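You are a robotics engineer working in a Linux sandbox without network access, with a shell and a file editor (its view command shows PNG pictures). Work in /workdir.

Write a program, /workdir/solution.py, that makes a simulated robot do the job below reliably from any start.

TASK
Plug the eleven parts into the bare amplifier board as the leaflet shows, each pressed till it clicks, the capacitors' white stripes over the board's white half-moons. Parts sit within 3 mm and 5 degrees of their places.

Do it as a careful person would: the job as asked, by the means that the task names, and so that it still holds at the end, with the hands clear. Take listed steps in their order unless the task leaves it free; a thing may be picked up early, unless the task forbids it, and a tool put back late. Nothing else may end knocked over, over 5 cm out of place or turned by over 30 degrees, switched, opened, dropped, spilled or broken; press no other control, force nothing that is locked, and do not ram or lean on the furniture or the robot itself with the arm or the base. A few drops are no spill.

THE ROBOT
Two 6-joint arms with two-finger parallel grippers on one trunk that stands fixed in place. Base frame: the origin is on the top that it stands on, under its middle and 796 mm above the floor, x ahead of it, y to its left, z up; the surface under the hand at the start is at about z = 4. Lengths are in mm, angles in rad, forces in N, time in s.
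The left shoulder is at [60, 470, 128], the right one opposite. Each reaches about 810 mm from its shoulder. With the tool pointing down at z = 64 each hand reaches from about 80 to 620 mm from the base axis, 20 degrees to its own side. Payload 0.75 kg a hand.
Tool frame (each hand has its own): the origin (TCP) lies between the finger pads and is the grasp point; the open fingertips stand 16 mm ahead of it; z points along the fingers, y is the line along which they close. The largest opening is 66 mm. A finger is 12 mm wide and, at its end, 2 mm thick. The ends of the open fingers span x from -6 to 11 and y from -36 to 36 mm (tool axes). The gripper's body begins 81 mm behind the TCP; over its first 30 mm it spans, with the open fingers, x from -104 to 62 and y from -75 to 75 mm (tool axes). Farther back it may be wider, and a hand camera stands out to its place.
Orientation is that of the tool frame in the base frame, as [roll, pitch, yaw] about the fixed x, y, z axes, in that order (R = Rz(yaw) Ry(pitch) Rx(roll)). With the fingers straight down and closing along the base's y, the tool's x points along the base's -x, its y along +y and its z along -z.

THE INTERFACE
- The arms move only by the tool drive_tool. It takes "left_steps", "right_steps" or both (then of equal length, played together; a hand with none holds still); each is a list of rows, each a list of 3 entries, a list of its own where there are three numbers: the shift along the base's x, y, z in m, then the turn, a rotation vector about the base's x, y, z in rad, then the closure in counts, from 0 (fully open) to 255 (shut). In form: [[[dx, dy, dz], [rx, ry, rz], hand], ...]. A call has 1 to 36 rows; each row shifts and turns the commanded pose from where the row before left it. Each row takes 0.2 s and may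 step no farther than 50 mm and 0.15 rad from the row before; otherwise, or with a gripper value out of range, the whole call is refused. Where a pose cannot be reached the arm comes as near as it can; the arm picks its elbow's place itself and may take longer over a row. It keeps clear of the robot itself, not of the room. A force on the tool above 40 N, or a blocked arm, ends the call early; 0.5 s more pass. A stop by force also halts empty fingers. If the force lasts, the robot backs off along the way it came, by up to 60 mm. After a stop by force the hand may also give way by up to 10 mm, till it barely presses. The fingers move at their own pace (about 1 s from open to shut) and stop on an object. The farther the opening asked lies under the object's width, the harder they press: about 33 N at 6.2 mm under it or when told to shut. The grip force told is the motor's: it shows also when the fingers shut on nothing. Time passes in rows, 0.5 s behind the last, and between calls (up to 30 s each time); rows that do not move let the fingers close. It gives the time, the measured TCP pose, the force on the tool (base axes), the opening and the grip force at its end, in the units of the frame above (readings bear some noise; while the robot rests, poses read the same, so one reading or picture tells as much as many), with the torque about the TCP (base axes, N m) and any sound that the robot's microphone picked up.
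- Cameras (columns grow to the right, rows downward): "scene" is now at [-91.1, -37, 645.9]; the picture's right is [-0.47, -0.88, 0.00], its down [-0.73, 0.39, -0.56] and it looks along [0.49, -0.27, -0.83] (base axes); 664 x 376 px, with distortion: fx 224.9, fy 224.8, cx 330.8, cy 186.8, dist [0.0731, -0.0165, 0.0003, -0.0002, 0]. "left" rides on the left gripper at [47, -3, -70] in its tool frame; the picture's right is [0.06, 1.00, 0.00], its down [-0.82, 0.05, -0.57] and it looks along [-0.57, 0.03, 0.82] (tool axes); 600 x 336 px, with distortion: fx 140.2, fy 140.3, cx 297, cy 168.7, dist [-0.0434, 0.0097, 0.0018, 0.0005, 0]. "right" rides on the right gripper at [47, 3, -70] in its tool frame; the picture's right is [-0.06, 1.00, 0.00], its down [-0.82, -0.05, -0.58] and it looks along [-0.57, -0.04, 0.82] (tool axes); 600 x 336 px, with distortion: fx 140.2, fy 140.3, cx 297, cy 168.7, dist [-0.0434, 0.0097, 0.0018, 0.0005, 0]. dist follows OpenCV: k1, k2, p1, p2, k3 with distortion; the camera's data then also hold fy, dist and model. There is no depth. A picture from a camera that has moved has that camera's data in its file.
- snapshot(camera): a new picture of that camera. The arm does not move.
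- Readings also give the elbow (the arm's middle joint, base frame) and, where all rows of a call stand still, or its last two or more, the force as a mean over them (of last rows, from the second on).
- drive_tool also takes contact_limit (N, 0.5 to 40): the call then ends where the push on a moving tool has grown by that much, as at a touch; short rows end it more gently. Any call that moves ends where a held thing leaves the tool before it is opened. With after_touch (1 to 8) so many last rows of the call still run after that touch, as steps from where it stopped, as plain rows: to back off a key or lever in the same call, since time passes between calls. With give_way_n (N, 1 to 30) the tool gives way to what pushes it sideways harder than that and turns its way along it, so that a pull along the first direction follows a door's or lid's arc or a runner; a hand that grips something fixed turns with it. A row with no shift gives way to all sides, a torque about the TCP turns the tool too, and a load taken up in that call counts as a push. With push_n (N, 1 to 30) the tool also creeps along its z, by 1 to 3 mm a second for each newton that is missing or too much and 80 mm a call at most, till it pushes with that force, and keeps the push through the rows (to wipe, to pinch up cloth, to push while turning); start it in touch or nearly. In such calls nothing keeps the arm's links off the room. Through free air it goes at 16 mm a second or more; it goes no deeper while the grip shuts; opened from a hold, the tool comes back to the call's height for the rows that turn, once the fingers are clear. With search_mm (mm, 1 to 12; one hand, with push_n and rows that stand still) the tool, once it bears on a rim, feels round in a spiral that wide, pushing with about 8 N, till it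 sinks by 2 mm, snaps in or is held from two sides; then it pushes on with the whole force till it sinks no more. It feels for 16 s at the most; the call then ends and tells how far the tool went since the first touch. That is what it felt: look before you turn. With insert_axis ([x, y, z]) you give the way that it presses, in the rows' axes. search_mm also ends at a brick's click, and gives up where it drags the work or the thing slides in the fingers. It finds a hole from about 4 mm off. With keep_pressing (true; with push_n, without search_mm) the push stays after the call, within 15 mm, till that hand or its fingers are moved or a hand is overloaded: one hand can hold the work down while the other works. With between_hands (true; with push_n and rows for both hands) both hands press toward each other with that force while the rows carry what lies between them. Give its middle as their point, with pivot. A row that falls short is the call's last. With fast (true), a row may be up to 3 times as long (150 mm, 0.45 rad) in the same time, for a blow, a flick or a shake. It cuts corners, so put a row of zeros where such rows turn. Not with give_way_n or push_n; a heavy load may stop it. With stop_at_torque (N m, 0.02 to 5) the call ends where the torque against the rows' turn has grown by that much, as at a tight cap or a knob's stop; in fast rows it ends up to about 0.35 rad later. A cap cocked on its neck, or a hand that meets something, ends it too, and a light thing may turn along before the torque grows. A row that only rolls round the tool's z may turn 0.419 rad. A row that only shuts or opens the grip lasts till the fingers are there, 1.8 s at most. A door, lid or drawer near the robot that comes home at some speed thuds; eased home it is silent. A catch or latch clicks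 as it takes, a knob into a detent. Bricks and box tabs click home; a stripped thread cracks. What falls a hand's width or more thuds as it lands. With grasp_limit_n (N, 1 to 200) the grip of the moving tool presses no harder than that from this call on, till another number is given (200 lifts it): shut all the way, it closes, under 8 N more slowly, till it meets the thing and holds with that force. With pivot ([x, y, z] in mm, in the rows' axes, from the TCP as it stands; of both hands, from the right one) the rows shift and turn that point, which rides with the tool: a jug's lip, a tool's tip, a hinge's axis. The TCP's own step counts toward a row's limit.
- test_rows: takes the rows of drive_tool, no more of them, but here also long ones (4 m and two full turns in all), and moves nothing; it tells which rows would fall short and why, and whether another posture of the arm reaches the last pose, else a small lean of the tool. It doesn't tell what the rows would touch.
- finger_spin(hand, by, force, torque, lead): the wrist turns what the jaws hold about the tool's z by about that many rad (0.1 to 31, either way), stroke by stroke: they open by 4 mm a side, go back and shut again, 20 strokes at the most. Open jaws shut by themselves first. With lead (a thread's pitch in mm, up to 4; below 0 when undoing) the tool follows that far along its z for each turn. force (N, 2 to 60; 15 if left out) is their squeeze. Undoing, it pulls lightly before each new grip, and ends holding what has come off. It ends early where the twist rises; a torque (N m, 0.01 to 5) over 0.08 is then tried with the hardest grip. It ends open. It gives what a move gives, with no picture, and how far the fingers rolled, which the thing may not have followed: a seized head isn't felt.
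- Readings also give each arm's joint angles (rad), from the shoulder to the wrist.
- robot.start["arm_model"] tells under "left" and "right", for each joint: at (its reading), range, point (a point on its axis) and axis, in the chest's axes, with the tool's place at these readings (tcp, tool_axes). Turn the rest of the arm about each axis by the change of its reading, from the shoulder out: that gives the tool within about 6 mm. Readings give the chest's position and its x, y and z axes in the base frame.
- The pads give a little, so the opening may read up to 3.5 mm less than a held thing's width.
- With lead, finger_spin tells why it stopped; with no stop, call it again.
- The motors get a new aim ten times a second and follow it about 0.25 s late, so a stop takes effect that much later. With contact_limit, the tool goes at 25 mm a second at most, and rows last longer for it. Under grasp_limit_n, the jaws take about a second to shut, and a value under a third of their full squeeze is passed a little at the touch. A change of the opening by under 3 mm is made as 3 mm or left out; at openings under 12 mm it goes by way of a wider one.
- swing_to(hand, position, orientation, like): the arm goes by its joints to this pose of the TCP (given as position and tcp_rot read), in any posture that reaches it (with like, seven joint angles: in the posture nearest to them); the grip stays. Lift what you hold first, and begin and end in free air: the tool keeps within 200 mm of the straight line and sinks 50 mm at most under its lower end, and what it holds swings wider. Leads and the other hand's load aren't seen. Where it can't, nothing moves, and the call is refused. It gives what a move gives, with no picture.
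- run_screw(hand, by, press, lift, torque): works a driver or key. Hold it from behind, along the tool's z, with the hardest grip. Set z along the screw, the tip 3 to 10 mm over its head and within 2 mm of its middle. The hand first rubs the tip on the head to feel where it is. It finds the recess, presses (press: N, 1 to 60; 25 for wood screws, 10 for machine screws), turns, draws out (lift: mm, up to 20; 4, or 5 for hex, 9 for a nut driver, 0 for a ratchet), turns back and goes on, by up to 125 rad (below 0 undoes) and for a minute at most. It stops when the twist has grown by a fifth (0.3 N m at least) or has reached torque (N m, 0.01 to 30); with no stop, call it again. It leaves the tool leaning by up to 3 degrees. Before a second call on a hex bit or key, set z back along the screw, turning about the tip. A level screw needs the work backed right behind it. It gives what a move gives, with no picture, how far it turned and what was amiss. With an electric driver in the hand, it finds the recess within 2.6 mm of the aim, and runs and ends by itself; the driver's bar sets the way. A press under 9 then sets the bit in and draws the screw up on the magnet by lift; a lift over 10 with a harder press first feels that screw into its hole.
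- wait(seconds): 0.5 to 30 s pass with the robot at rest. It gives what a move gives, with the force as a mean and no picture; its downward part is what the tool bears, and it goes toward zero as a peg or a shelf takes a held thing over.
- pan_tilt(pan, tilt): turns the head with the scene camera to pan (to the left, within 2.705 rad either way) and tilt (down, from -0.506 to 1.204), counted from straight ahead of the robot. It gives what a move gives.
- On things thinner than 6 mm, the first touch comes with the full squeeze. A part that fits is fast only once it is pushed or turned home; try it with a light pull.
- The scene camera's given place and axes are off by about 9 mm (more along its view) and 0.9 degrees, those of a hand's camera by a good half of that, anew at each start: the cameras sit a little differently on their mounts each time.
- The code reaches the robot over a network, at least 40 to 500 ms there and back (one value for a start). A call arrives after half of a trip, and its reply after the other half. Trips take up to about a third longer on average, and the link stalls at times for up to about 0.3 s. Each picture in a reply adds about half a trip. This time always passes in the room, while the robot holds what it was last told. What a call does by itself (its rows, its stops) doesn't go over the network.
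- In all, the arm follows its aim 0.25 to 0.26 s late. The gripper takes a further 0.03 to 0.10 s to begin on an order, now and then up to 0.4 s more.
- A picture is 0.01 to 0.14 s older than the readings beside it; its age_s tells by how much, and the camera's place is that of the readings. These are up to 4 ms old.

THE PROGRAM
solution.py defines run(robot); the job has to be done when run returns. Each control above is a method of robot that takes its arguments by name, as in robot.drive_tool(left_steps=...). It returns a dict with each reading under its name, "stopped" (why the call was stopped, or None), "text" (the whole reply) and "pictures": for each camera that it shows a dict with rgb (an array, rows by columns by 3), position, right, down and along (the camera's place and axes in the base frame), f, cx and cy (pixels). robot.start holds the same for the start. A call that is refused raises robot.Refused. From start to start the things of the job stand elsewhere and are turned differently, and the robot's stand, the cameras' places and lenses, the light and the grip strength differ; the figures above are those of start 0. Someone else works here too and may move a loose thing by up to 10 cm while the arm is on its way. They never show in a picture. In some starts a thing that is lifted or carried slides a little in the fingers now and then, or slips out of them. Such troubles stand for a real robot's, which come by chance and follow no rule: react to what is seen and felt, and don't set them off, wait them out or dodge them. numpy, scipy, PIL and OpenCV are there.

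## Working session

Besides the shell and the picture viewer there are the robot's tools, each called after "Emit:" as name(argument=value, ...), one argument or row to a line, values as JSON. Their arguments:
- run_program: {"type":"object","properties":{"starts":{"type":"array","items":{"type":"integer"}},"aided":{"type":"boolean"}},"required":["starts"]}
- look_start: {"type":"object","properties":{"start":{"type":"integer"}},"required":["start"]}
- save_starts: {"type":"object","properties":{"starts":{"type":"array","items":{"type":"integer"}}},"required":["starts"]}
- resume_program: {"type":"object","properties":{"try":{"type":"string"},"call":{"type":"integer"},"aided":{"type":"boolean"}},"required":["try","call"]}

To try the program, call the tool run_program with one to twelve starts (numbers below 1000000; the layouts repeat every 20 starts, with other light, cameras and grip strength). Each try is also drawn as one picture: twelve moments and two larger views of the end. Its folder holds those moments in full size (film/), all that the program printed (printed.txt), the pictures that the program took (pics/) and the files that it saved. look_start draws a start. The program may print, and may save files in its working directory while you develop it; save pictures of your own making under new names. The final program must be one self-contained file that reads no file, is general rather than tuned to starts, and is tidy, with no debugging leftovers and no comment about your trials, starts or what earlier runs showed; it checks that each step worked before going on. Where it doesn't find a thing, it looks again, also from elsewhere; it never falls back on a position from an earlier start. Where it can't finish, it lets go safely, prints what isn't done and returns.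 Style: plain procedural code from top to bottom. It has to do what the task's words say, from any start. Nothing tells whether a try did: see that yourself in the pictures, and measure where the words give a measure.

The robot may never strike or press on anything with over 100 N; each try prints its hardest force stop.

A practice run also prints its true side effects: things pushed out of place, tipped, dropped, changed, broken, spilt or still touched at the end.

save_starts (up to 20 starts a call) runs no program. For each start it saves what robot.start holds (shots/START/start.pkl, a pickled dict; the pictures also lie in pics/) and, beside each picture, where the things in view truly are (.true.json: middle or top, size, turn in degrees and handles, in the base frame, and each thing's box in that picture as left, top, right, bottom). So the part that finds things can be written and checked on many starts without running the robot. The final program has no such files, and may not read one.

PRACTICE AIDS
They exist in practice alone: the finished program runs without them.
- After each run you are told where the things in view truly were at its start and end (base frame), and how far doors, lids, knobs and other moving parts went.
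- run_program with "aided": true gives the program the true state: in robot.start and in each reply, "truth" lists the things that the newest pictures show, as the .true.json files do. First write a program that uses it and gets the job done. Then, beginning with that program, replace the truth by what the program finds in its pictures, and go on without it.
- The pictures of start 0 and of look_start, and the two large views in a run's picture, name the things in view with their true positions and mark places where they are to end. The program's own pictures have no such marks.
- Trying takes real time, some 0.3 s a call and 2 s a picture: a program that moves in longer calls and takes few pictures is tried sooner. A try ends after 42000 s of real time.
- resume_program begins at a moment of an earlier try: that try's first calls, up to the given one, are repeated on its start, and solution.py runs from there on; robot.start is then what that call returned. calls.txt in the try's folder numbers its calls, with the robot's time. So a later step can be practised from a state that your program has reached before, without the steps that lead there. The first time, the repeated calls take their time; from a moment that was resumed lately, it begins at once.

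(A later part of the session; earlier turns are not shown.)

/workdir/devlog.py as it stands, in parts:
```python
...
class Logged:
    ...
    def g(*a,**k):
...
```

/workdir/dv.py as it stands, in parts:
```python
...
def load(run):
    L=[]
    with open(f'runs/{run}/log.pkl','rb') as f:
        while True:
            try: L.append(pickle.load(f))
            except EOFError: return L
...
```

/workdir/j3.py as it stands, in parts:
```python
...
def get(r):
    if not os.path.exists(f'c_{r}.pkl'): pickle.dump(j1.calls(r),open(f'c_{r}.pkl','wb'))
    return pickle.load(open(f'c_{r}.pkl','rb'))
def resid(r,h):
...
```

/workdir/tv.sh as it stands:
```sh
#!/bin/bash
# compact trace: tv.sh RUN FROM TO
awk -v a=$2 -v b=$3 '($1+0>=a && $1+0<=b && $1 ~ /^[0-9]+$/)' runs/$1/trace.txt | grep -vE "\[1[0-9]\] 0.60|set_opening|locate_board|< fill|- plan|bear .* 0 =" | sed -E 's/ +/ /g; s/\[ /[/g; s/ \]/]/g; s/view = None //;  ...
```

```bash
cd /workdir && ./tv.sh 011_start44 69 500 | grep -v "track_board.*True" | awk '/poke/{n++; if(n>2) next} !/poke|measure/{n=0} {print}' | sed -E 's/ op [0-9.]+ (g[-0-9.]+ m[0-9.]+ n[0-9]+) .*/ \1/; s/\[view\] = //' | cut -c1-118 | head -150; grep -A12 "take_stock" runs/011_start44/trace.txt | head -12
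```

```text
 69 137.0 - take_stock [31] = None 
 69 137.0 > fill 0
 74 181.6 - inspect termi@T[280.4 70.9 9.6]/88/-3 = None termi@T[280.4 70.9 9.6]/88/-3 merit 1.44
 74 181.6 > pick termi@T[327.4 -336.7 15.8]/0/0 right T[3.4 0 20.]/180/180 24.00
 78 194.2 - refit termi@T[327.6 -336.8 15.9]/0/0 True [0.2 -0.1 0.1] [0 0 0.3] g2.86 m0.22 n568
 80 196.3 - refit termi@T[327.8 -336.9 15.9]/0/0 True [0.2 -0.1 -0.] [0 0 -0.] g2.92 m0.24 n718
 81 200.2 lower miss [-0.4 0.1 0.9] [1.6, 0.1, 2.6]
 83 203.2 < pick = True 
 84 203.2 - measure_grip right [4.8 0 -1.6] [0 9.7 -0.] g3.22 m0.51 n891
 84 203.2 > put right boardT[319.1 -125.6 25.1]/0/0
 86 208.2 - measure_grip right [0.8 0 0.] [0 0 0.] g1.02 m0.51 n990
 88 215.0 - poke right [3.50 0 0] = [4.29 0.37 0.] z 8.8 F [-4.0, -5.5, 21.2] 
 89 215.0 - measure_grip right [-6.4 0 2.8] [0 -9.9 -0.] g1.55 m0.34 n753
 90 222.2 - poke right [-0.43 -0.17 -0.] = [0.37 0.39 -0.] z 0.1 F [0.9, 0.6, 3.1] 
 91 223.8 !! right snap None 
 91 223.8 - bear right [2.31 -0.02 24.01] 16 = moved [0 -0.1 -1.8] F [1.4, 2.3, 17.1]
 94 228.6 < put = True 
 94 228.6 > fill 1
 94 228.6 > pick termi@T[280.4 70.9 9.6]/88/-3 left T[-13.7 0 4.6]/90/0 24.00
 98 241.5 - refit termi@T[280.6 71.4 9.3]/88/-6 True [0.2 0.5 -0.3] [-0.1 -0.1 -0.] g3.59 m0.31 n737
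100 243.6 - refit termi@T[280.3 71.2 9.]/87/10 True [-0.3 -0.1 -0.3] [0.6 -0.7 0.2] g3.41 m0.37 n939
101 247.7 lower miss [-0.1 -0.2 -0.2] [1.6, -1.7, 1.9]
103 251.1 < pick = True 
104 251.1 - measure_grip left [0.4 0 0.] [0 0 0.] g3.78 m0.24 n1058
104 251.1 > put left tableT[193.8 94.8 5.6]/90/180
106 259.6 - measure_grip left [-0.3 0 -0.] [0 0 0.] g3.88 m0.31 n1064
108 266.4 lower miss [-0.2 -0.6 -0.1] [-1.5, 2.2, 17.3]
111 270.6 < put = True 
116 285.0 - inspect termi@T[193.2 94. 5.5]/91/0 = None termi@T[193.2 94. 5.5]/91/0 merit 1.56
116 285.0 > pick termi@T[193.2 94. 5.5]/91/0 right T[-14.3 0 14.1]/135/0 24.00
120 301.0 - refit termi@T[192.8 92.9 5.8]/90/-58 True [-0.4 -1.1 0.3] [-0.5 1.5 0.3] g3.87 m0.26 n944
122 303.2 - refit termi@T[192.5 92.6 5.9]/88/-164 True [-0.3 -0.2 0.1] [0.1 1.3 -0.7] g3.76 m0.26 n995
123 307.5 lower miss [1. 0.4 6.] [-0.1, -0.1, 2.0]
124 311.9 lower miss [0.7 0.4 11.] [-0.7, 1.1, 2.1]
125 316.5 lower miss [1.6 -1.2 7.8] [1.4, -6.9, 0.7]
126 321.1 lower miss [1.5 0.9 13.4] [-0.7, 0.9, 1.9]
127 323.3 < pick = False 
129 330.0 - swing right T[212. -348.4 229.7]/179/-178 = None 
134 345.4 - inspect termi@T[193.2 94.2 5.6]/91/-1 = None termi@T[193.2 94.2 5.6]/91/-1 merit 1.55
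134 345.4 > pick termi@T[193.2 94.2 5.6]/91/-1 left T[-14.3 0 15.1]/135/0 24.00
138 359.8 - refit termi@T[194.2 93.6 5.2]/89/-155 True [1. -0.6 -0.4] [-0.2 2.3 -0.1] g3.64 m0.27 n1117
140 361.9 - refit termi@T[194. 93.7 5.3]/88/-153 True [-0.2 0.1 0.] [-0.3 0.6 -0.2] g3.59 m0.29 n1093
141 365.6 lower miss [0 0 -0.6] [0.1, -1.7, 2.0]
143 368.6 < pick = True 
144 368.6 - measure_grip left [0 0 0.] [0 0 -0.] g3.69 m0.34 n835
144 368.6 > put left slotT[327.2 59.1 15.7]/0/0
146 377.6 - measure_grip left [0.2 0 -0.2] [0 0 0.] g2.93 m0.55 n906
146 377.6 - track_stand  = True [-0.2 0 -0.] [0 0 0.]
148 384.4 - poke left [5.50 0 0] = [5.98 -1.9 -0.] z 5.2 F [-1.9, 1.5, 7.7] 
149 384.4 - measure_grip left [-0.8 0 -6.1] [0.1 -12.7 -0.1] g2.50 m0.59 n1025
149 384.4 - track_stand  = True [-0.2 0 -0.] [0 0 0.]
150 392.5 - poke left [-0.25 1.02 0.] = [0.51 -1.66 -0.] z 8.5 F [-2.6, 2.2, 13.1] 
151 396.7 - poke left [-0.99 1.66 0.] = [0.23 -1. -0.01] z 8.4 F [-1.9, 3.9, 14.0] 
153 402.1 - bear left [-1.74 -0.01 13.16] 6 = moved [0 0.3 -0.5] F [1.4, 0.4, 10.7]
157 406.9 - refit termi@T[324.3 59.7 20.6]/0/0 False [0 0 0.] [0 0 0.] g1.53 m0.96 n603
157 406.9 < put = True 
162 424.4 - inspect termi@T[329.6 59.6 15.6]/0/1 = None termi@T[329.6 59.6 15.6]/0/1 merit 1.32
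162 424.4 > pick termi@T[329.6 59.6 15.6]/0/1 right T[0 0.2 21.5]/165/-90 12.00
166 436.8 - refit termi@T[328.4 59.5 15.7]/0/1 True [-1.1 -0.1 0.] [0 0 -0.1] g2.61 m0.24 n558
168 438.9 - refit termi@T[328.2 59.8 15.7]/0/1 True [-0.2 0.3 -0.] [0 0 -0.1] g2.53 m0.25 n650
169 444.0 lower miss [0.6 0 1.1] [1.2, 0.4, 1.6]
171 447.2 < pick = True 
172 447.2 - measure_grip right [-0.5 0 0.1] [0 0 -0.] g3.39 m0.19 n608
172 447.2 > put right boardT[319.1 -169.9 25.4]/0/0
174 452.9 - measure_grip right [0.2 0 -0.1] [0 0 -0.] g1.68 m0.17 n603
176 459.4 - poke right [3.50 0 0] = [4.98 1.4 -0.] z 5.3 F [-2.0, -4.1, 18.0] 
177 459.4 - measure_grip right [0.4 0 -0.1] [0 0 0.] g1.13 m0.19 n620
178 464.8 - poke right [-0.78 -0.68 0.] = [0.07 0.02 0.] z 1.2 F [-2.2, -2.6, 6.8] 
179 466.4 - bear right [5.45 -0.04 18.52] 16 = moved [0 0 -0.3] F [1.1, -0.4, 22.1]
180 467.6 - bear right [5.45 -0.04 18.52] 21 = moved [-0.1 0 -0.1] F [0.4, 1.6, 25.4]
181 468.8 !! right snap None 
181 468.8 - bear right [5.45 -0.04 18.52] 26 = moved [-0.1 -0.2 -0.8] F [2.8, 2.6, 30.6]
184 474.8 < put = True 
184 474.8 > fill 2
184 474.8 > pick relay@T[327.4 -284.8 15.7]/0/0 right T[0 3.4 21.]/180/-90 15.50
187 478.2 - refit relay@T[327.7 -284.6 15.8]/0/0 True [0.4 0.2 0.1] [0 0 -0.1] g2.30 m0.17 n546
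189 480.3 - refit relay@T[327.7 -284.6 15.8]/0/0 True [-0.1 0 -0.] [0 0 -0.] g2.08 m0.17 n675
190 484.2 lower miss [0 -0.3 -0.3] [0.4, -0.6, 2.9]
192 487.2 < pick = True 
193 487.2 - measure_grip right [-0.2 0 0.] [0 0 0.] g3.15 m0.11 n698
193 487.2 > put right boardT[319.7 -43.3 25.2]/0/0
195 491.9 - measure_grip right [0 0 0.] [0 0 -0.] g2.09 m0.44 n704
197 498.8 - poke right [3.50 0 0] = [4.3 0.14 -0.01] z 6.0 F [-0.5, -1.9, 16.0] 
198 498.8 - measure_grip right [-0.1 0 0.] [0 0 0.] g1.30 m0.55 n694
199 504.8 - poke right [-0.44 -0.05 0.] = [0.19 1.1 0.] z 4.3 F [-0.7, -1.5, 12.2] 
213 566.8 < put = False 
213 566.8 > put right boardT[319.1 -43.7 25.5]/0/0
215 568.3 - measure_grip right [0 -0.1 0.] [0 0 -0.] g2.05 m0.41 n709
217 575.2 - poke right [3.50 0 0] = [3.94 0.61 -0.] z 5.2 F [-1.7, -2.2, 18.3] 
218 575.2 - measure_grip right [0.3 0.1 -0.] [0 0 0.] g1.35 m0.43 n700
219 581.3 - poke right [-0.26 -0.29 0.] = [0.05 0.64 -0.] z 4.4 F [-2.4, -3.7, 12.3] 
233 643.3 < put = False 
233 643.3 > put right boardT[318.1 -44.6 25.2]/0/0
235 645.7 - swing right T[318.9 -39. 74.]/179/-87 = None 
236 645.7 - measure_grip right [0.1 -0.1 -0.] [0 0 -0.] g2.00 m0.48 n711
238 652.8 - poke right [3.50 0 0] = [3.8 0.51 -0.] z 6.2 F [-0.9, -1.5, 16.3] 
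239 652.8 - measure_grip right [-0.2 0 0.] [0 0 0.] g1.43 m0.41 n703
240 659.0 - poke right [-0.19 -0.23 -0.] = [0.28 0.47 -0.] z 4.5 F [-1.9, -2.0, 10.5] 
254 721.1 < put = False 
254 721.1 > put right boardT[316.5 -45.8 25.3]/0/1
256 722.5 - measure_grip right [-0.5 0 2.6] [-0.1 5.5 -0.1] g2.28 m0.33 n710
258 729.6 - poke right [3.50 0 0] = [3.06 -1.55 -0.] z 3.7 F [-2.3, -3.5, 17.4] 
259 729.6 - measure_grip right [1.6 0.1 -0.2] [0.1 0 0.1] g1.46 m0.51 n767
259 729.6 - track_board view 3 = False [0 0 0.] [0 0 0.]
260 735.4 - poke right [0.18 0.8 -0.] = [-0.23 -0.28 -0.] z 3.6 F [-1.4, -3.7, 13.6] 
261 737.2 - bear right [3.8 -0.04 18.94] 16 = moved [0.1 -0.3 -2.8] F [4.1, 6.7, 18.9]
262 738.6 - bear right [3.8 -0.04 18.94] 21 = moved [0 0 -0.3] F [4.5, 7.0, 28.4]
263 740.0 - bear right [3.8 -0.04 18.94] 26 = moved [0.1 0.3 -0.3] F [4.0, 5.8, 37.3]
264 741.3 !! right snap stopped in row 3 (right hand): the force on the tool passed its limit at 40 N (the readings ar
264 741.3 - bear right [3.8 -0.04 18.94] 30 = moved [0 -0.1 -0.7] F [-0.9, -1.2, -4.8]
267 746.1 < put = True 
267 746.1 > fill 3
267 746.1 > pick relay@T[327.5 144.6 15.6]/0/0 left T[0 -0.2 21.5]/165/89 15.50
269 751.6 - swing right T[212. -348.4 229.7]/179/-178 = None 
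272 757.3 - refit relay@T[330.2 144.2 15.7]/0/0 True [2.8 -0.4 0.] [0 0 -0.3] g2.33 m0.28 n721
274 759.4 - refit relay@T[330.4 143.8 15.6]/0/0 True [0.2 -0.4 -0.] [0.1 0 0.] g2.01 m0.37 n882
275 763.7 lower miss [-0.5 -0.3 -0.5] [0.8, -1.1, 3.3]
277 766.9 < pick = True 
278 766.9 - measure_grip left [0.5 0 -0.1] [0 0 -0.] g2.81 m0.60 n889
278 766.9 > put left boardT[314.9 -88.4 25.3]/0/2
280 772.8 - measure_grip left [-0.2 0 0.1] [0 0 0.] g2.13 m0.53 n918
282 780.7 - poke left [3.50 0 0] = [3.41 -1.86 -0.] z 5.5 F [0.0, 1.0, 10.0] 
283 780.7 - measure_grip left [0.1 0.1 -0.] [0 0 0.] g1.81 m0.50 n917
284 787.4 - poke left [0.01 0.95 -0.] = [-0.38 -0.97 -0.] z 4.0 F [1.5, -2.7, 11.6] 
298 854.6 < put = False 
298 854.6 > put left boardT[314.4 -88.2 25.2]/0/2
300 856.1 - measure_grip left [0.3 0 -0.1] [0 0 -0.] g2.33 m0.51 n939
302 863.5 - poke left [3.50 0 0] = [-0.02 -1.07 -0.] z 4.6 F [0.5, -0.2, 13.3] 
303 863.5 - measure_grip left [0.9 0.1 -0.3] [0 0 0.] g1.77 m0.52 n917
304 870.4 - poke left [1.73 0.56 -0.] = [-1.8 -2.09 -0.01] z 7.1 F [0.7, -1.6, 14.1] 
318 937.5 < put = False 
318 937.5 > put left boardT[313.7 -86.1 24.9]/0/1
320 939.0 - measure_grip left [0.1 -0.1 -0.] [0 0 -0.] g2.06 m0.49 n911
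322 946.8 - poke left [3.50 0 0] = [-1.1 -1.99 -0.01] z 7.0 F [-1.1, 2.1, 13.2] 
323 946.8 - measure_grip left [-0.9 0 0.3] [0 0 0.] g1.80 m0.48 n928
324 953.5 - poke left [2.27 1.01 0.] = [-2.55 -1.78 -0.] z 6.1 F [1.9, -1.3, 13.8] 
338 1020.9 < put = False 
338 1020.9 > put left boardT[313.3 -85.5 24.9]/0/1
340 1022.4 - measure_grip left [0.1 0 -0.] [0 0 0.] g2.18 m0.51 n923
342 1030.1 - poke left [3.50 0 0] = [-2.58 -3.1 -0.01] z 5.9 F [1.3, -0.7, 14.6] 
343 1030.1 - measure_grip left [-0.1 0 0.] [0 0 -0.] g1.80 m0.48 n929
344 1036.6 - poke left [3. 1.57 0.] = [-3.01 -2.24 -0.01] z 6.2 F [1.1, 0.0, 14.8] 
358 1104.0 < put = False 
358 1104.0 > set_aside left
360 1110.8 - swing left T[185.2 98.6 47.9]/176/-176 = None 
362 1115.3 lower miss [0.2 -0.2 0.6] [-1.2, 4.1, 17.4]
365 1119.9 < set_aside = None 
373 1149.1 - inspect relay@None = None relay@None merit -0.29
373 1149.1 > look_round
405 1218.1 - take_stock [15] = None 
 69  137.0  - take_stock [31] = None 
           termi@T[280.9  70.7   9.8]/88/18 1.39
           termi@T[ 327.4 -336.7   15.8]/0/0 1.13
           relay@T[ 327.4 -284.8   15.7]/0/0 1.25
           relay@T[327.5 144.6  15.6]/0/0 1.12
           trans@T[281.9  24.6  12.8]/91/4 1.40
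           film @T[319.1   8.4  10.5]/90/83? 1.21
           choke@T[ 387.5 -310.9   15.9]/0/0 1.48
           blue @T[375.8  11.7  10.6]/90/-101 1.11
           tall @T[386.8  44.3  15.6]/0/3 1.19
           tall @T[ 387.6 -260.8   15.8]/0/179 1.17
           coole@T[ 387.2 -360.5   15.9]/0/0 1.25
```

```bash
cd /workdir && cat > tw.sh <<'EOF'
#!/bin/bash
./tv.sh $1 $2 $3 | grep -v "track_board view [0-9]* = True \[[-]*0[.0-9]* [-]*0[.0-9]* " | grep -v "refit.*True \[[-]*0[.0-9]* [-]*0[.0-9]* " | grep -v "< pick = True\|< put = True" | awk '/poke/{n++; if(n>3) next} !/poke|measure|track/{n=0} {print}' | sed -E 's/ op [0-9.]+ (g[-0-9.]+ m[0-9.]+ n[0-9]+) .*/ \1/; s/\[view\] = //; s/^([0-9]+) [0-9.]+/\1/; s/(inspect) .* = None /\1 /' | cut -c1-112
EOF
chmod +x tw.sh; ./tw.sh 011_start47 69 440 | head -140; python - <<'EOF'
from dv import load
L=load('011_start44')
for i in (121,122,123): print(L[i][0],L[i][2]['text'].split('\n')[-3:], L[i][2].get('right_joint angles'), L[i][2].get('left_position'))
EOF
```

```text
 69 118.7 - take_stock [31] = None 
 69 118.7 > fill 0
 69 118.7 > pick termi@T[328.7 -376.9 15.7]/0/5 right T[3.4 0 20.]/180/180 24.00
 76 162.7 lower miss [-0.6 -0.3 0.1] [0.6, -0.4, 2.1]
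 79 165.3 - measure_grip right [8.7 0 -8.9] [0 10.9 -0.] g3.05 m0.61 n863
 79 165.3 > set_aside right
 82 173.6 !! right None stopped in row 9 (right hand): the force on the tool passed its limit at 43 N (the readi
 82 173.6 lower miss [0.7 0.3 8.5] [-2.3, -1.8, -0.8]
 85 177.4 < set_aside = None 
 95 216.3 - inspect termi@None merit -1.02
 95 216.3 > pick termi@T[324.9 -2.3 15.5]/0/0 right T[0 3.4 20.]/180/-90 12.00
 98 227.7 - swing right T[328.8 -2.7 66.6]/178/-89 = None 
102 lower miss [0 -0.2 0.7] [0.2, 0.2, 2.2]
105 - measure_grip right [0.1 0 0.] [0 0 0.] g3.06 m0.33 n489
105 > put right boardT[319.8 -172.5 25.]/0/0
107 - measure_grip right [-0.3 0 -0.] [0 0 0.] g1.55 m0.26 n492
109 - poke right [3.50 0 0] = [3.13 0.47 -0.01] z 5.9 F [-3.2, -2.8, 19.3] 
110 - measure_grip right [5.2 0.2 -5.6] [0 4.9 0.3] g1.57 m0.31 n544
111 - poke right [0.15 -0.22 0.] = [1.64 1.48 -0.] z 10.4 F [-3.7, -6.2, 23.5] 
112 - poke right [-0.41 -0.7 0.] = [1.07 0.7 -0.] z 10.0 F [-4.6, -6.4, 27.5] 
125 < put = False 
125 > set_aside right
128 !! right None stopped in row 10 (right hand): the force on the tool passed its limit at 40 N (the readings a
128 lower miss [1.1 2.8 3.] [-0.3, -2.3, -0.1]
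131 < set_aside = None 
131 > look_round
162 - take_stock [15] = None 
162 < look_round = None 
168 - inspect termi@T[197.5 -263.6 5.7]/91/173 merit 1.17
168 > pick termi@T[197.5 -263.6 5.7]/91/173 right T[-13.7 0 11.4]/89/0 24.00
174 lower miss [1.9 2.1 3.5] [0.8, 0.5, 1.6]
175 lower miss [1.8 2. 2.8] [0.3, 0.9, 2.0]
178 - measure_grip right [0.3 0 0.] [0 0 -0.] g4.01 m0.20 n780
178 > put right tableT[190.2 -39.4 5.5]/90/135
180 - measure_grip right [-0.1 -0.1 0.] [0 0 -0.] g4.79 m0.14 n755
182 lower miss [1.2 1.7 0.2] [-0.1, 0.9, 1.9]
183 lower miss [1.3 1.5 -0.2] [0.6, 1.4, 8.8]
191 - inspect termi@T[191.9 -38.1 4.3]/91/-15 merit 1.56
191 > pick termi@T[176.3 -265.1 5.9]/85/4 right T[-14.3 0 14.1]/135/0 24.00
195 - refit termi@T[176.1 -266.9 6.2]/86/-7 True [-0.2 -1.8 0.3] [-0.5 2.2 -7.7] g2.62 m1.23 n791
197 - refit termi@T[175.6 -265.9 5.7]/88/-37 True [-0.5 1. -0.5] [0 3.5 -7.5] g3.82 m0.42 n799
198 lower miss [0.7 1.9 3.2] [0.5, -0.3, 2.0]
199 lower miss [0.5 1.9 3.3] [0.7, 0.4, 1.9]
202 - measure_grip right [-0.6 0.1 0.6] [0 0 0.1] g4.32 m0.59 n674
202 > put right boardT[319.9 -172.4 24.9]/0/0
204 - swing right T[307.5 -175.2 68.8]/132/2 = None 
205 - measure_grip right [0.8 -0.1 -0.7] [0 0 -0.1] g1.74 m0.39 n679
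207 - poke right [3.50 0 0] = [5. 2.16 0.01] z 5.6 F [-2.8, -3.1, 13.2] 
208 - measure_grip right [0 0 0.] [0 0 0.] g1.93 m0.39 n703
209 - poke right [-0.78 -1.06 -0.01] = [0.67 -0.6 -0.01] z 4.5 F [-3.6, -3.8, 13.0] 
210 - poke right [-1.21 -0.78 -0.] = [0.55 -0.43 -0.] z 1.7 F [-0.5, -1.5, 6.1] 
211 - bear right [1.51 0.12 19.84] 16 = moved [0.2 0.1 -0.5] F [0.1, 0.9, 18.2]
212 - bear right [1.51 0.12 19.84] 21 = moved [0.1 -0.1 -0.] F [-0.1, 0.3, 22.1]
213 - bear right [1.51 0.12 19.84] 26 = moved [0.1 0 0.1] F [0.6, 3.0, 26.2]
214 - bear right [1.51 0.12 19.84] 30 = moved [0 0 -0.1] F [0.3, 1.9, 29.7]
215 - bear right [1.51 0.12 19.84] 33 = moved [0.2 0 0.] F [-1.4, 2.1, 33.6]
218 > press_on_top termi@T[320 -172.3 25.1]/0/0
223 lower miss [0.2 -0.8 0.6] [-2.9, -4.0, 18.9]
224 - bear right [3.4 0 16.] 16 = moved [-0.1 -0.3 -0.1] F [1.2, 1.3, 23.5]
225 !! right snap None 
225 - bear right [3.4 0 16.] 21 = moved [-0.5 -0.1 -1.] F [3.7, 5.0, 25.7]
226 < press_on_top = True 
226 > fill 1
226 > pick termi@T[191.9 -38.1 4.3]/91/-15 right T[-14.3 0 14.1]/135/0 24.00
229 - refit termi@T[192.1 -40.3 4.6]/89/100 True [0.2 -2.2 0.3] [0.5 1.2 0.2] g3.28 m0.29 n785
232 lower miss [0.5 -0.8 0.4] [0.7, 1.2, 1.1]
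235 - measure_grip right [0.3 0 -0.3] [0 0 -0.] g2.84 m0.34 n634
235 > put right slotT[325.7 12.9 15.7]/0/0
238 - measure_grip right [-0.2 0 -4.5] [0.1 -9.3 -0.3] g2.97 m0.57 n717
238 - track_stand  = True [-1.5 0 0.] [0 0 0.]
240 - poke right [-5.50 0 0] = [-4.62 0.14 0.] z 3.9 F [-0.9, -1.1, 6.8] 
241 - measure_grip right [-1.2 0 5.6] [0 9.3 0.] g2.59 m0.55 n627
241 - track_stand  = True [-0.2 0 0.] [0 0 -0.6]
242 - poke right [-0.45 0 -0.] = [0.06 0.02 -0.] z 1.2 F [0.0, 0.2, 4.7] 
243 - poke right [-0.74 -0.76 -0.] = [-0.48 -1.02 -0.] z 1.1 F [-0.5, -0.2, 4.2] 
256 < put = False 
256 > put right slotT[323.7 -10 15.7]/0/0
258 - measure_grip right [0.1 0 -8.3] [0 -14.7 0.1] g2.35 m0.48 n609
258 - track_stand  = True [-2.8 0 0.] [0 0 0.3]
260 - poke right [5.50 0 0] = [7.06 4.58 0.02] z 18.9 F [-1.8, -5.9, 24.5] 
261 < put = False 
261 > set_aside right
264 !! right None stopped in row 10 (right hand): the force on the tool passed its limit at 45 N (the readings a
264 lower miss [3.6 0.9 6.] [1.0, -0.4, 2.3]
267 < set_aside = None 
271 - inspect termi@T[185.8 -303. 5.6]/91/-4 merit 1.56
271 > pick termi@T[185.8 -303. 5.6]/91/-4 right T[-13.7 0 4.6]/90/0 24.00
277 lower miss [1.2 0.7 2.5] [-0.1, 0.3, 1.4]
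278 lower miss [0.8 1.8 2.6] [0.3, 0.3, 2.8]
279 lower miss [1.3 1.9 2.2] [-0.1, 0.6, 1.9]
282 - measure_grip right [-0.2 0 0.] [0 0 -0.] g3.16 m0.20 n754
282 > put right tableT[189.4 51.9 5.5]/90/-135
284 - measure_grip right [-0.1 0 0.] [0 0 0.] g4.06 m0.17 n753
286 lower miss [0.2 1.8 -0.4] [-0.3, 0.8, 7.4]
287 lower miss [1. 2.2 -0.4] [0.6, 3.0, 8.3]
288 lower miss [1. 1.6 0.] [0.4, -1.3, 6.3]
297 - inspect termi@T[191.4 53.5 5.2]/91/45 merit 1.62
297 > pick termi@T[191.4 53.5 5.2]/91/45 left T[-14.3 0 14.1]/135/0 24.00
304 lower miss [0.6 0.4 0.1] [-0.4, -1.1, 1.7]
307 - measure_grip left [-0.4 0 0.4] [0 0 -0.1] g3.75 m0.34 n1002
307 > put left slotT[321. 13. 15.7]/0/0
310 - measure_grip left [-0.9 0 -2.4] [0.2 -7.5 -0.3] g3.19 m0.59 n1079
310 - track_stand  = True [1. 0 -0.] [0 0 0.]
312 - poke left [-5.50 0 0] = [-2.88 -0.97 0.] z 5.7 F [-0.5, 2.5, 9.2] 
313 - measure_grip left [-0.1 -0.1 -0.1] [-0.2 0 0.3] g2.60 m0.61 n995
313 - track_stand  = True [1.1 0 -0.] [0 0 0.3]
314 - poke left [-1.32 0.56 -0.] = [-0.49 0.24 0.] z 0.9 F [-0.7, -0.6, 5.3] 
315 - bear left [-0.29 -0.06 17.37] 6 = moved [0.1 -0.1 -0.2] F [-0.9, 1.5, 9.1]
319 - refit termi@T[324.7 13. 15.6]/0/1 True [1.7 0 -1.2] [0 0 0.5] g2.70 m0.30 n655
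319 > pick termi@T[324.7 13. 15.6]/0/1 right T[0 3.4 20.]/180/-90 12.00
323 - swing right T[328.6 12.5 66.9]/178/-88 = None 
324 - refit termi@T[323.5 12.5 15.7]/0/1 True [-1.2 -0.5 0.] [0 0 0.3] g2.25 m0.24 n500
327 lower miss [-0.2 0.7 0.5] [0.0, 0.4, 1.5]
330 - measure_grip right [-0.3 0 0.] [0 0 0.] g2.67 m0.33 n495
330 > put right boardT[320.3 -216.6 25.2]/0/0
332 - measure_grip right [-0.1 0 0.] [0 0 -0.] g1.76 m0.21 n498
334 - poke right [3.50 0 0] = [3.78 -0.31 -0.01] z 5.5 F [-4.3, -3.9, 19.2] 
335 - measure_grip right [-4.9 0.1 -10.4] [0 -2.9 -0.1] g1.94 m0.30 n559
336 !! right None stopped in row 13 (right hand): the force on the tool passed its limit at 42 N (the readings a
336 - poke right [-0.18 0.17 0.] = [2.92 0.94 0.] z 15.7 F [-0.1, 0.2, 0.9] 
337 - poke right [-1.16 -0.13 0.] = [1.86 2.45 -0.] z 15.5 F [-6.2, -7.4, 28.5] 
338 - poke right [-1.63 -0.74 0.] = [1.6 1.51 -0.] z 15.4 F [-6.7, -6.8, 32.0] 
350 < put = False 
350 > set_aside right
353 !! right None stopped in row 10 (right hand): the force on the tool passed its limit at 44 N (the readings a
353 lower miss [3.8 3.7 8.6] [-0.4, -1.2, 6.0]
356 < set_aside = None 
366 - inspect termi@None merit 0.30
366 > look_round
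395 - swing left T[391.3 46.6 99.7]/176/64 = None 
398 - take_stock [15] = None 
398 < look_round = None 
398 > pick termi@T[186.6 -311. 5.6]/90/113 right T[-13.7 0 4.6]/90/0 24.00
405 lower miss [2.4 1.6 2.3] [-0.9, 1.8, 1.9]
406 lower miss [2.4 1.9 2.2] [0.4, -0.4, 2.0]
409 - measure_grip right [-0.2 0 0.] [0 0 0.] g4.14 m0.12 n748
409 > put right tableT[178.1 51.9 5.5]/90/-45
411 - measure_grip right [0 0 0.] [0 0 -0.] g4.62 m0.14 n746
413 lower miss [2.2 1.4 0.1] [0.3, 0.4, 8.8]
414 lower miss [1.6 1.4 -0.1] [0.3, 2.5, 9.5]
snapshot ['taken'] None None
drive_tool ['chest position: [0.2, 0.1, 128.0]', 'chest axes: [[1.0, 0.0, 0.0], [0.0, 1.0, 0.0], [0.0, 0.0, 1.0]]', 'head pan, tilt: [-0.201, 0.948]'] [1.618, 0.958, 0.0, 0.911, -0.827, 1.398, 1.799] [202.0, 349.4, 228.8]
drive_tool ['chest position: [0.2, 0.1, 128.0]', 'chest axes: [[1.0, 0.0, 0.0], [0.0, 1.0, 0.0], [0.0, 0.0, 1.0]]', 'head pan, tilt: [-0.201, 0.948]'] [1.62, 0.955, 0.0, 0.906, -0.826, 1.407, 1.796] [201.9, 349.5, 228.6]
```

```bash
cd /workdir && cat > j4.py <<'EOF'
import j3,plain as S,numpy as np,sys
np.set_printoptions(precision=0,suppress=True,linewidth=200)
for r in sys.argv[1:]:
    for h in S.HANDS:
        for c,d,dq in j3.resid(r,h):
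            if d is None or np.linalg.norm(c['F'])>9 or c['op']<5: continue
            if abs(dq).max()>35:
                T=c['T']; w=T[:3,3]-199.7*T[:3,2]
                print(r[9:],h[0],c['i'],'tcp',T[:3,3],'wrist',w,'q',c['q']*100,'dq',dq,'d',d[:3],len(c['aims']))
EOF
python j4.py 011_start52 011_start42 011_start46 011_start41 011_start47 011_start44 | cut -c1-190 | head -70
```

```text
52 l 563 tcp [386. -49.  74.] wrist [283. -43. 244.] q [-116.   84.   87.   51.  122. -125.] dq [ -1. -15.  42.   1. -30. -14.] d [-2.  1. -4.] 16
52 r 112 tcp [ 186. -202.   74.] wrist [ 193. -312.  240.] q [  87.  -27.  254.   79.   57. -133.] dq [-14.   9. -22.   9.  36. -14.] d [1. 3. 4.] 20
46 l 543 tcp [399. -28.  45.] wrist [306. -41. 222.] q [-112.   90.   83.   49.  129. -118.] dq [  2.  -4. -38.  -7.  21.  13.] d [ 3. -4. 14.] 1
41 r 161 tcp [316. -46.  66.] wrist [322. -54. 265.] q [101.  54. 134.   5. 125. -60.] dq [ -8. -12.  36.  14. -32.  -2.] d [-0. -4. -4.] 6
41 r 209 tcp [ 226. -174.   81.] wrist [ 229. -293.  241.] q [  81.  -15.  242.   88.   58. -145.] dq [-12.   1.  15.  54.  -7. -52.] d [ 0. -1. -1.] 29
47 r 97 tcp [331.   1.  71.] wrist [331.   2. 270.] q [105.  74.  96.   0. 145. -54.] dq [ -6.  14. -39.  18.  24.  -9.] d [2. 3. 4.] 33
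47 r 458 tcp [310.   4.  32.] wrist [176. -52. 169.] q [ 130.   52.  173. -115.   67. -141.] dq [ -3.   2. -17.  28.   7. -36.] d [2. 2. 2.] 16
44 l 358 tcp [311. -78.  69.] wrist [324. -17. 258.] q [-107.   80.   90.  -22.  121.   48.] dq [ -6.  -9.  35. -17. -20.   3.] d [-7.  0. -5.] 6
44 l 359 tcp [176.  98.  42.] wrist [186. 102. 242.] q [-124.   26.  187.   -6.  100. -126.] dq [-22.  -9.  34.  -2. -46. -14.] d [-9. -0. -5.] 25
44 r 128 tcp [ 212. -347.  241.] wrist [ 210. -347.  441.] q [ 68. -55. 203.  -0. 165.  65.] dq [  8.   6. -42.  -3.  37.   7.] d [ 0.  1. 11.] 24
44 r 268 tcp [ 213. -345.  239.] wrist [ 208. -343.  439.] q [ 71. -54. 204.  -2. 163.  67.] dq [ 30.   9. -37. -20.  23.  24.] d [1. 3. 9.] 18
44 r 437 tcp [174. 100.  72.] wrist [ 30. 100. 210.] q [162.  93.  81. -81. 149. 170.] dq [  2.  -3. -52.   4.  44. -37.] d [-1.  2. 17.] 7
44 r 438 tcp [ 210. -348.  245.] wrist [ 208. -349.  445.] q [ 68. -55. 202.  -0. 166.  65.] dq [  6.  -1. -52.  -1.  52.   8.] d [-2. -0. 16.] 24
```

View /workdir/runs/011_start42/film.png

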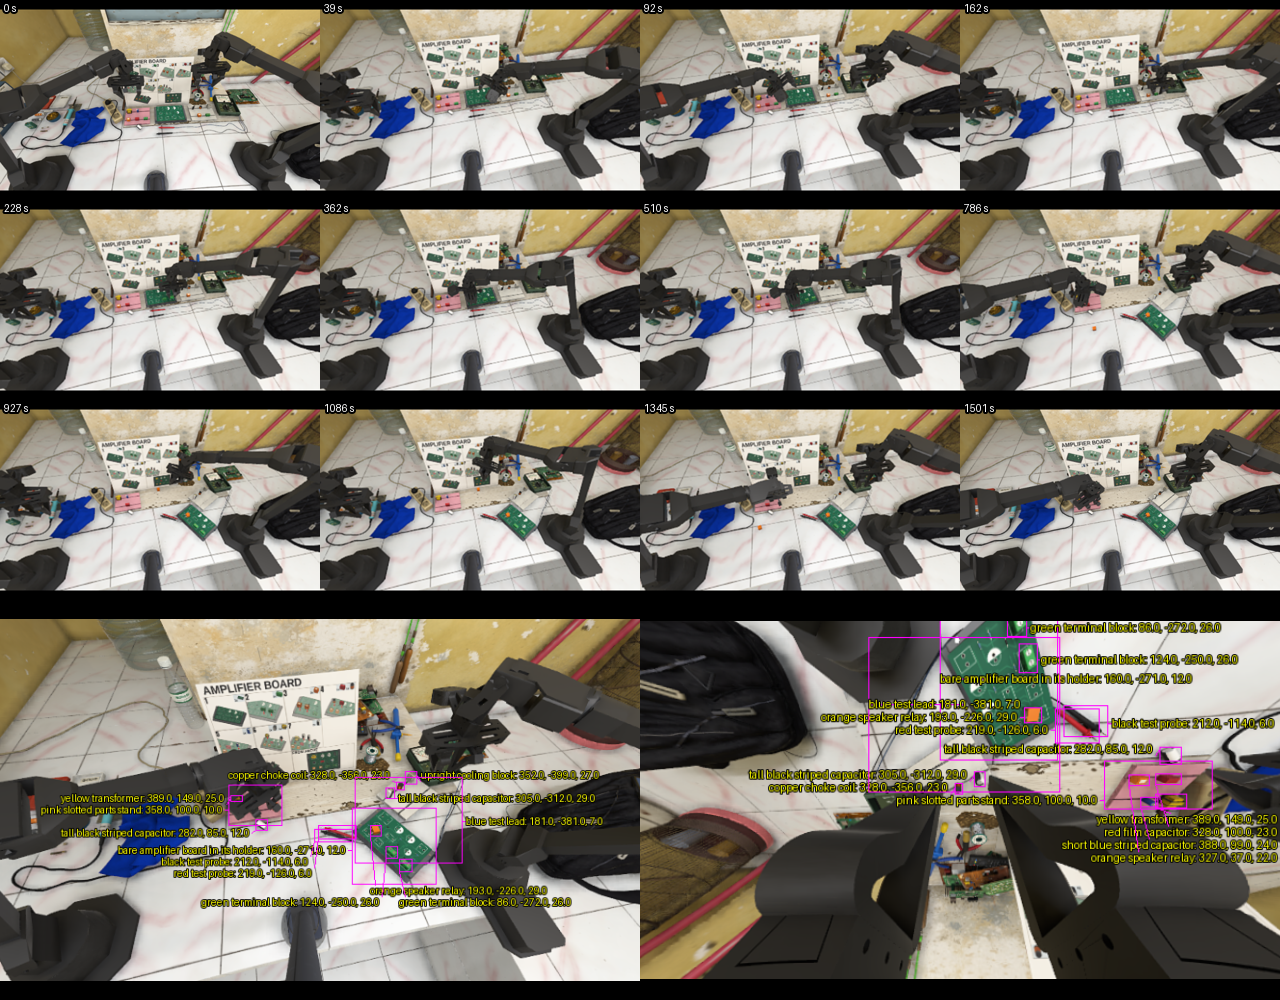

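```bash
cd /workdir && ./tv.sh 011_start42 183 208 | cut -c1-130; python - <<'EOF'
from dv import load
L=load('011_start42')
for i in range(196,206):
    o=L[i][2]
    if 'right_force' in o: print(i+1,L[i][0],o['right_position'],o['right_force'],o['right_moment'],o['right_opening'],o.get('heard'),str(o['stopped'])[:80])
import j3,numpy as np,plain as S
for c,d,dq in j3.resid('011_start44','right'):
    if c['i'] in (119,121,123,124,125,126,127,431,433,434,435,436,437): print(c['i'],c['T'][:3,3].round(),(c['T'][:3,3]-199.7*c['T'][:3,2]).round(),c['q'].round(2),dq.round(),d.round(),c['F'],c['M'])
EOF
```

```text
184 484.6 - measure_grip right [0.6 0 -0.] [0 0 -0.] op 14.3 g2.20 m0.18 n705 g2.19 m0.18 n703
184 484.6 - track_board view 12 = True [-3.2 -2.8 0.2] [0 0 2.4]
186 490.9 - poke right [3.50 0 0] = [3.8 0.28 0.01] z 6.3 F [-1.3, -3.2, 18.0] 
187 490.9 - measure_grip right [-0.6 0 0.] [0 0 0.] op 14.3 g2.21 m0.24 n727 g2.22 m0.28 n740
187 490.9 - track_board view 3 = True [-0.1 0.2 -0.3] [0 0 0.]
188 496.3 - poke right [-0.18 -0.12 -0.] = [-0.07 -0.15 -0.] z 4.9 F [-1.4, -2.3, 13.0] 
189 500.7 - poke right [-0.09 0.12 0.] = [-1.52 -0.03 0.01] z 5.1 F [-2.7, -6.1, 15.7] 
190 505.1 - poke right [0.57 0.24 -0.01] = [-1.52 0.08 0.] z 5.5 F [-2.3, -4.9, 17.4] 
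191 509.5 - poke right [0.93 0.28 -0.01] = [-1.07 -0.12 0.] z 4.9 F [-1.8, -3.7, 12.8] 
192 513.9 - poke right [1.24 0.4 -0.01] = [-0.73 -0.04 0.] z 5.0 F [-2.8, -5.8, 14.2] 
193 518.3 - poke right [1.46 0.47 -0.01] = [1.17 -0.37 -0.01] z 6.3 F [-2.3, -3.5, 17.5] 
194 522.7 - poke right [1.1 1.07 -0.01] = [-0.91 0.43 0.] z 5.4 F [-1.1, -4.4, 18.6] 
195 527.1 - poke right [1.5 1.06 -0.01] = [1.99 1.46 -0.01] z 8.7 F [-2.5, -4.7, 21.1] 
196 531.5 - poke right [1.17 0.91 -0.01] = [1.22 0.54 -0.] z 8.6 F [-2.6, -5.6, 22.2] 
197 535.9 - poke right [0.81 1.01 -0.01] = [1.09 -0.23 -0.] z 8.7 F [-3.4, -7.9, 18.7] 
198 540.3 - poke right [0.62 1.54 0.] = [1.71 2.25 0.01] z 8.8 F [-2.5, -4.7, 21.3] 
199 544.7 - poke right [0.12 1.03 -0.01] = [0.13 0.66 0.] z 7.8 F [-0.8, -5.0, 20.6] 
200 549.1 - poke right [-0.02 -1.03 -0.] = [2.23 -1.85 0.] z 8.9 F [-1.3, -4.7, 19.8] 
201 553.5 - poke right [-0.5 -0.91 -0.] = [-0.24 -0.44 0.01] z 5.6 F [0.0, -2.4, 19.1] 
202 555.3 < put = False 
202 555.3 > set_aside right
204 561.3 - swing right T[183.6 -211.6 46.1]/178/176 = None 
205 563.0 !! right None stopped in row 5 (right hand): the force on the tool passed its limit at 41 N (the readings are from after
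206 565.2 !! right None stopped in row 9 (right hand): the force on the tool passed its limit at 42 N (the readings are from after
206 565.2 lower miss [6.6 4.4 23.5] [0.0, 0.7, 2.8]
197 drive_tool [303.3, -49.8, 55.4] [-3.4, -7.9, 18.7] [-0.16, -0.09, 0.01] 14.3 None None
198 drive_tool [303.6, -47.3, 55.6] [-2.5, -4.7, 21.3] [-0.27, 0.2, 0.03] 14.3 None None
199 drive_tool [302.2, -49.0, 54.5] [-0.8, -5.0, 20.6] [-0.3, 0.19, 0.02] 14.3 None None
200 drive_tool [304.6, -51.3, 55.6] [-1.3, -4.7, 19.8] [-0.37, 0.12, 0.02] 14.3 None None
201 drive_tool [302.1, -50.2, 52.4] [0.0, -2.4, 19.1] [-0.32, 0.09, 0.07] 14.3 None None
202 drive_tool [298.2, -54.0, 55.2] [2.4, 1.7, -13.2] [0.22, -0.06, 0.17] 14.3 None None
203 drive_tool [186.3, -210.3, 53.0] [-0.2, -6.4, 34.7] [-0.41, 0.23, 0.05] 14.3 None None
204 swing_to [187.3, -210.1, 53.0] [-1.8, -5.8, 21.1] [-0.06, -0.02, 0.06] 14.3 None None
205 drive_tool [189.4, -210.0, 50.7] [0.3, -0.5, 1.5] [0.02, -0.15, 0.03] 14.6 None stopped in row 5 (right hand): the force on the tool passed its limit at 41 N (t
206 drive_tool [190.0, -207.7, 49.9] [0.0, 0.7, 2.8] [-0.06, -0.05, 0.0] 14.3 None stopped in row 9 (right hand): the force on the tool passed its limit at 42 N (t
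119 [175.  99.  51.] [ 30.  96. 189.] [ 1.6  0.9  0.9 -0.8  1.4  1.8] [ 5. -2. -4.  1.  1. -0.] [-3.  1.  2.  5.  1.  4.] [ 0.3 -8.2 -0.1] [-0.1  0.1 -0.1]
121 [177.  97.  36.] [ 32.  95. 173.] [ 1.6  0.9  0.9 -0.8  1.4  1.8] [ 1.  3. -6. -0.  2. -4.] [-0.  1.  0. -1. -1.  2.] [0.6 1.3 1.8] [-0.1  0.1 -0.1]
123 [178.  97.  27.] [ 33.  96. 164.] [ 1.6  1.   0.9 -0.8  1.4  1.8] [-2. -9. -3.  1.  5. -8.] [ 1.  0.  6.  2.  0. -0.] [-0.1 -0.1  2. ] [-0.1  0.  -0.1]
124 [177.  96.  30.] [ 32.  96. 167.] [ 1.6  0.9  0.9 -0.8  1.4  1.8] [ -1. -15.  -9.   3.  15. -16.] [ 1.  0. 11.  2. -0. -2.] [-0.7  1.1  2.1] [-0.1 -0.  -0.1]
125 [178.  95.  25.] [ 33.  95. 163.] [ 1.6  1.   0.9 -0.8  1.4  1.8] [ -3. -14.   0.   4.  11. -18.] [ 2. -1.  8. -6.  2.  0.] [ 1.4 -6.9  0.7] [0.1 0.1 0.1]
126 [178.  98.  30.] [ 33.  97. 167.] [ 1.6  1.   0.9 -0.8  1.4  1.8] [ -3. -17. -14.   3.  19. -22.] [ 2.  1. 13.  2. -0. -2.] [-0.7  0.9  1.9] [-0.1  0.  -0.1]
127 [178.  99.  62.] [ 32.  98. 198.] [ 1.6  0.9  0.9 -0.8  1.5  1.7] [ -3.  -8. -25.  -2.  23. -20.] [ 2.  1. 12.  3. -4. -5.] [-0.5  1.1 -3. ] [ 0.1 -0.   0.1]
431 [177.  97.  39.] [ 33.  95. 178.] [ 1.6  0.9  0.9 -0.8  1.4  1.8] [ 0. -5.  7. -1. -4.  2.] [-0. -0.  1.  2.  0.  1.] [-0.7  1.3  1.7] [-0.1  0.  -0.1]
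433 [176.  96.  30.] [ 32.  96. 168.] [ 1.6  0.9  0.9 -0.8  1.4  1.8] [  0. -16.   7.  -0.   7.  -6.] [ 0. -1.  7.  0. -1. -0.] [ 0.  -0.8  2. ] [-0.1 -0.  -0.1]
434 [176.  98.  34.] [ 31.  98. 172.] [ 1.6  1.   0.9 -0.8  1.4  1.8] [  1. -17. -11.   3.  22. -21.] [-0. -0. 13. -2. -1. -0.] [0.2 0.2 2.3] [-0.1  0.1 -0.1]
435 [175.  97.  32.] [ 31.  97. 169.] [ 1.6  1.   0.9 -0.8  1.4  1.8] [  3. -20.  -4.  -1.  22. -16.] [-1. -1. 13. -3. -5. -2.] [-0.6 -4.7  0.3] [ 0.1 -0.   0. ]
436 [175.  98.  35.] [ 31.  98. 173.] [ 1.6  0.9  0.9 -0.8  1.4  1.8] [  2. -24. -11.   3.  27. -24.] [-1. -0. 17. -1. -2. -1.] [0.3 0.3 2. ] [-0.1  0.  -0.1]
437 [174. 100.  72.] [ 30. 100. 210.] [ 1.6  0.9  0.8 -0.8  1.5  1.7] [  2.  -3. -52.   4.  44. -37.] [-1.  2. 17. -2. -1. -5.] [-0.5  4.6 -2.7] [ 0.1 -0.   0.1]
```

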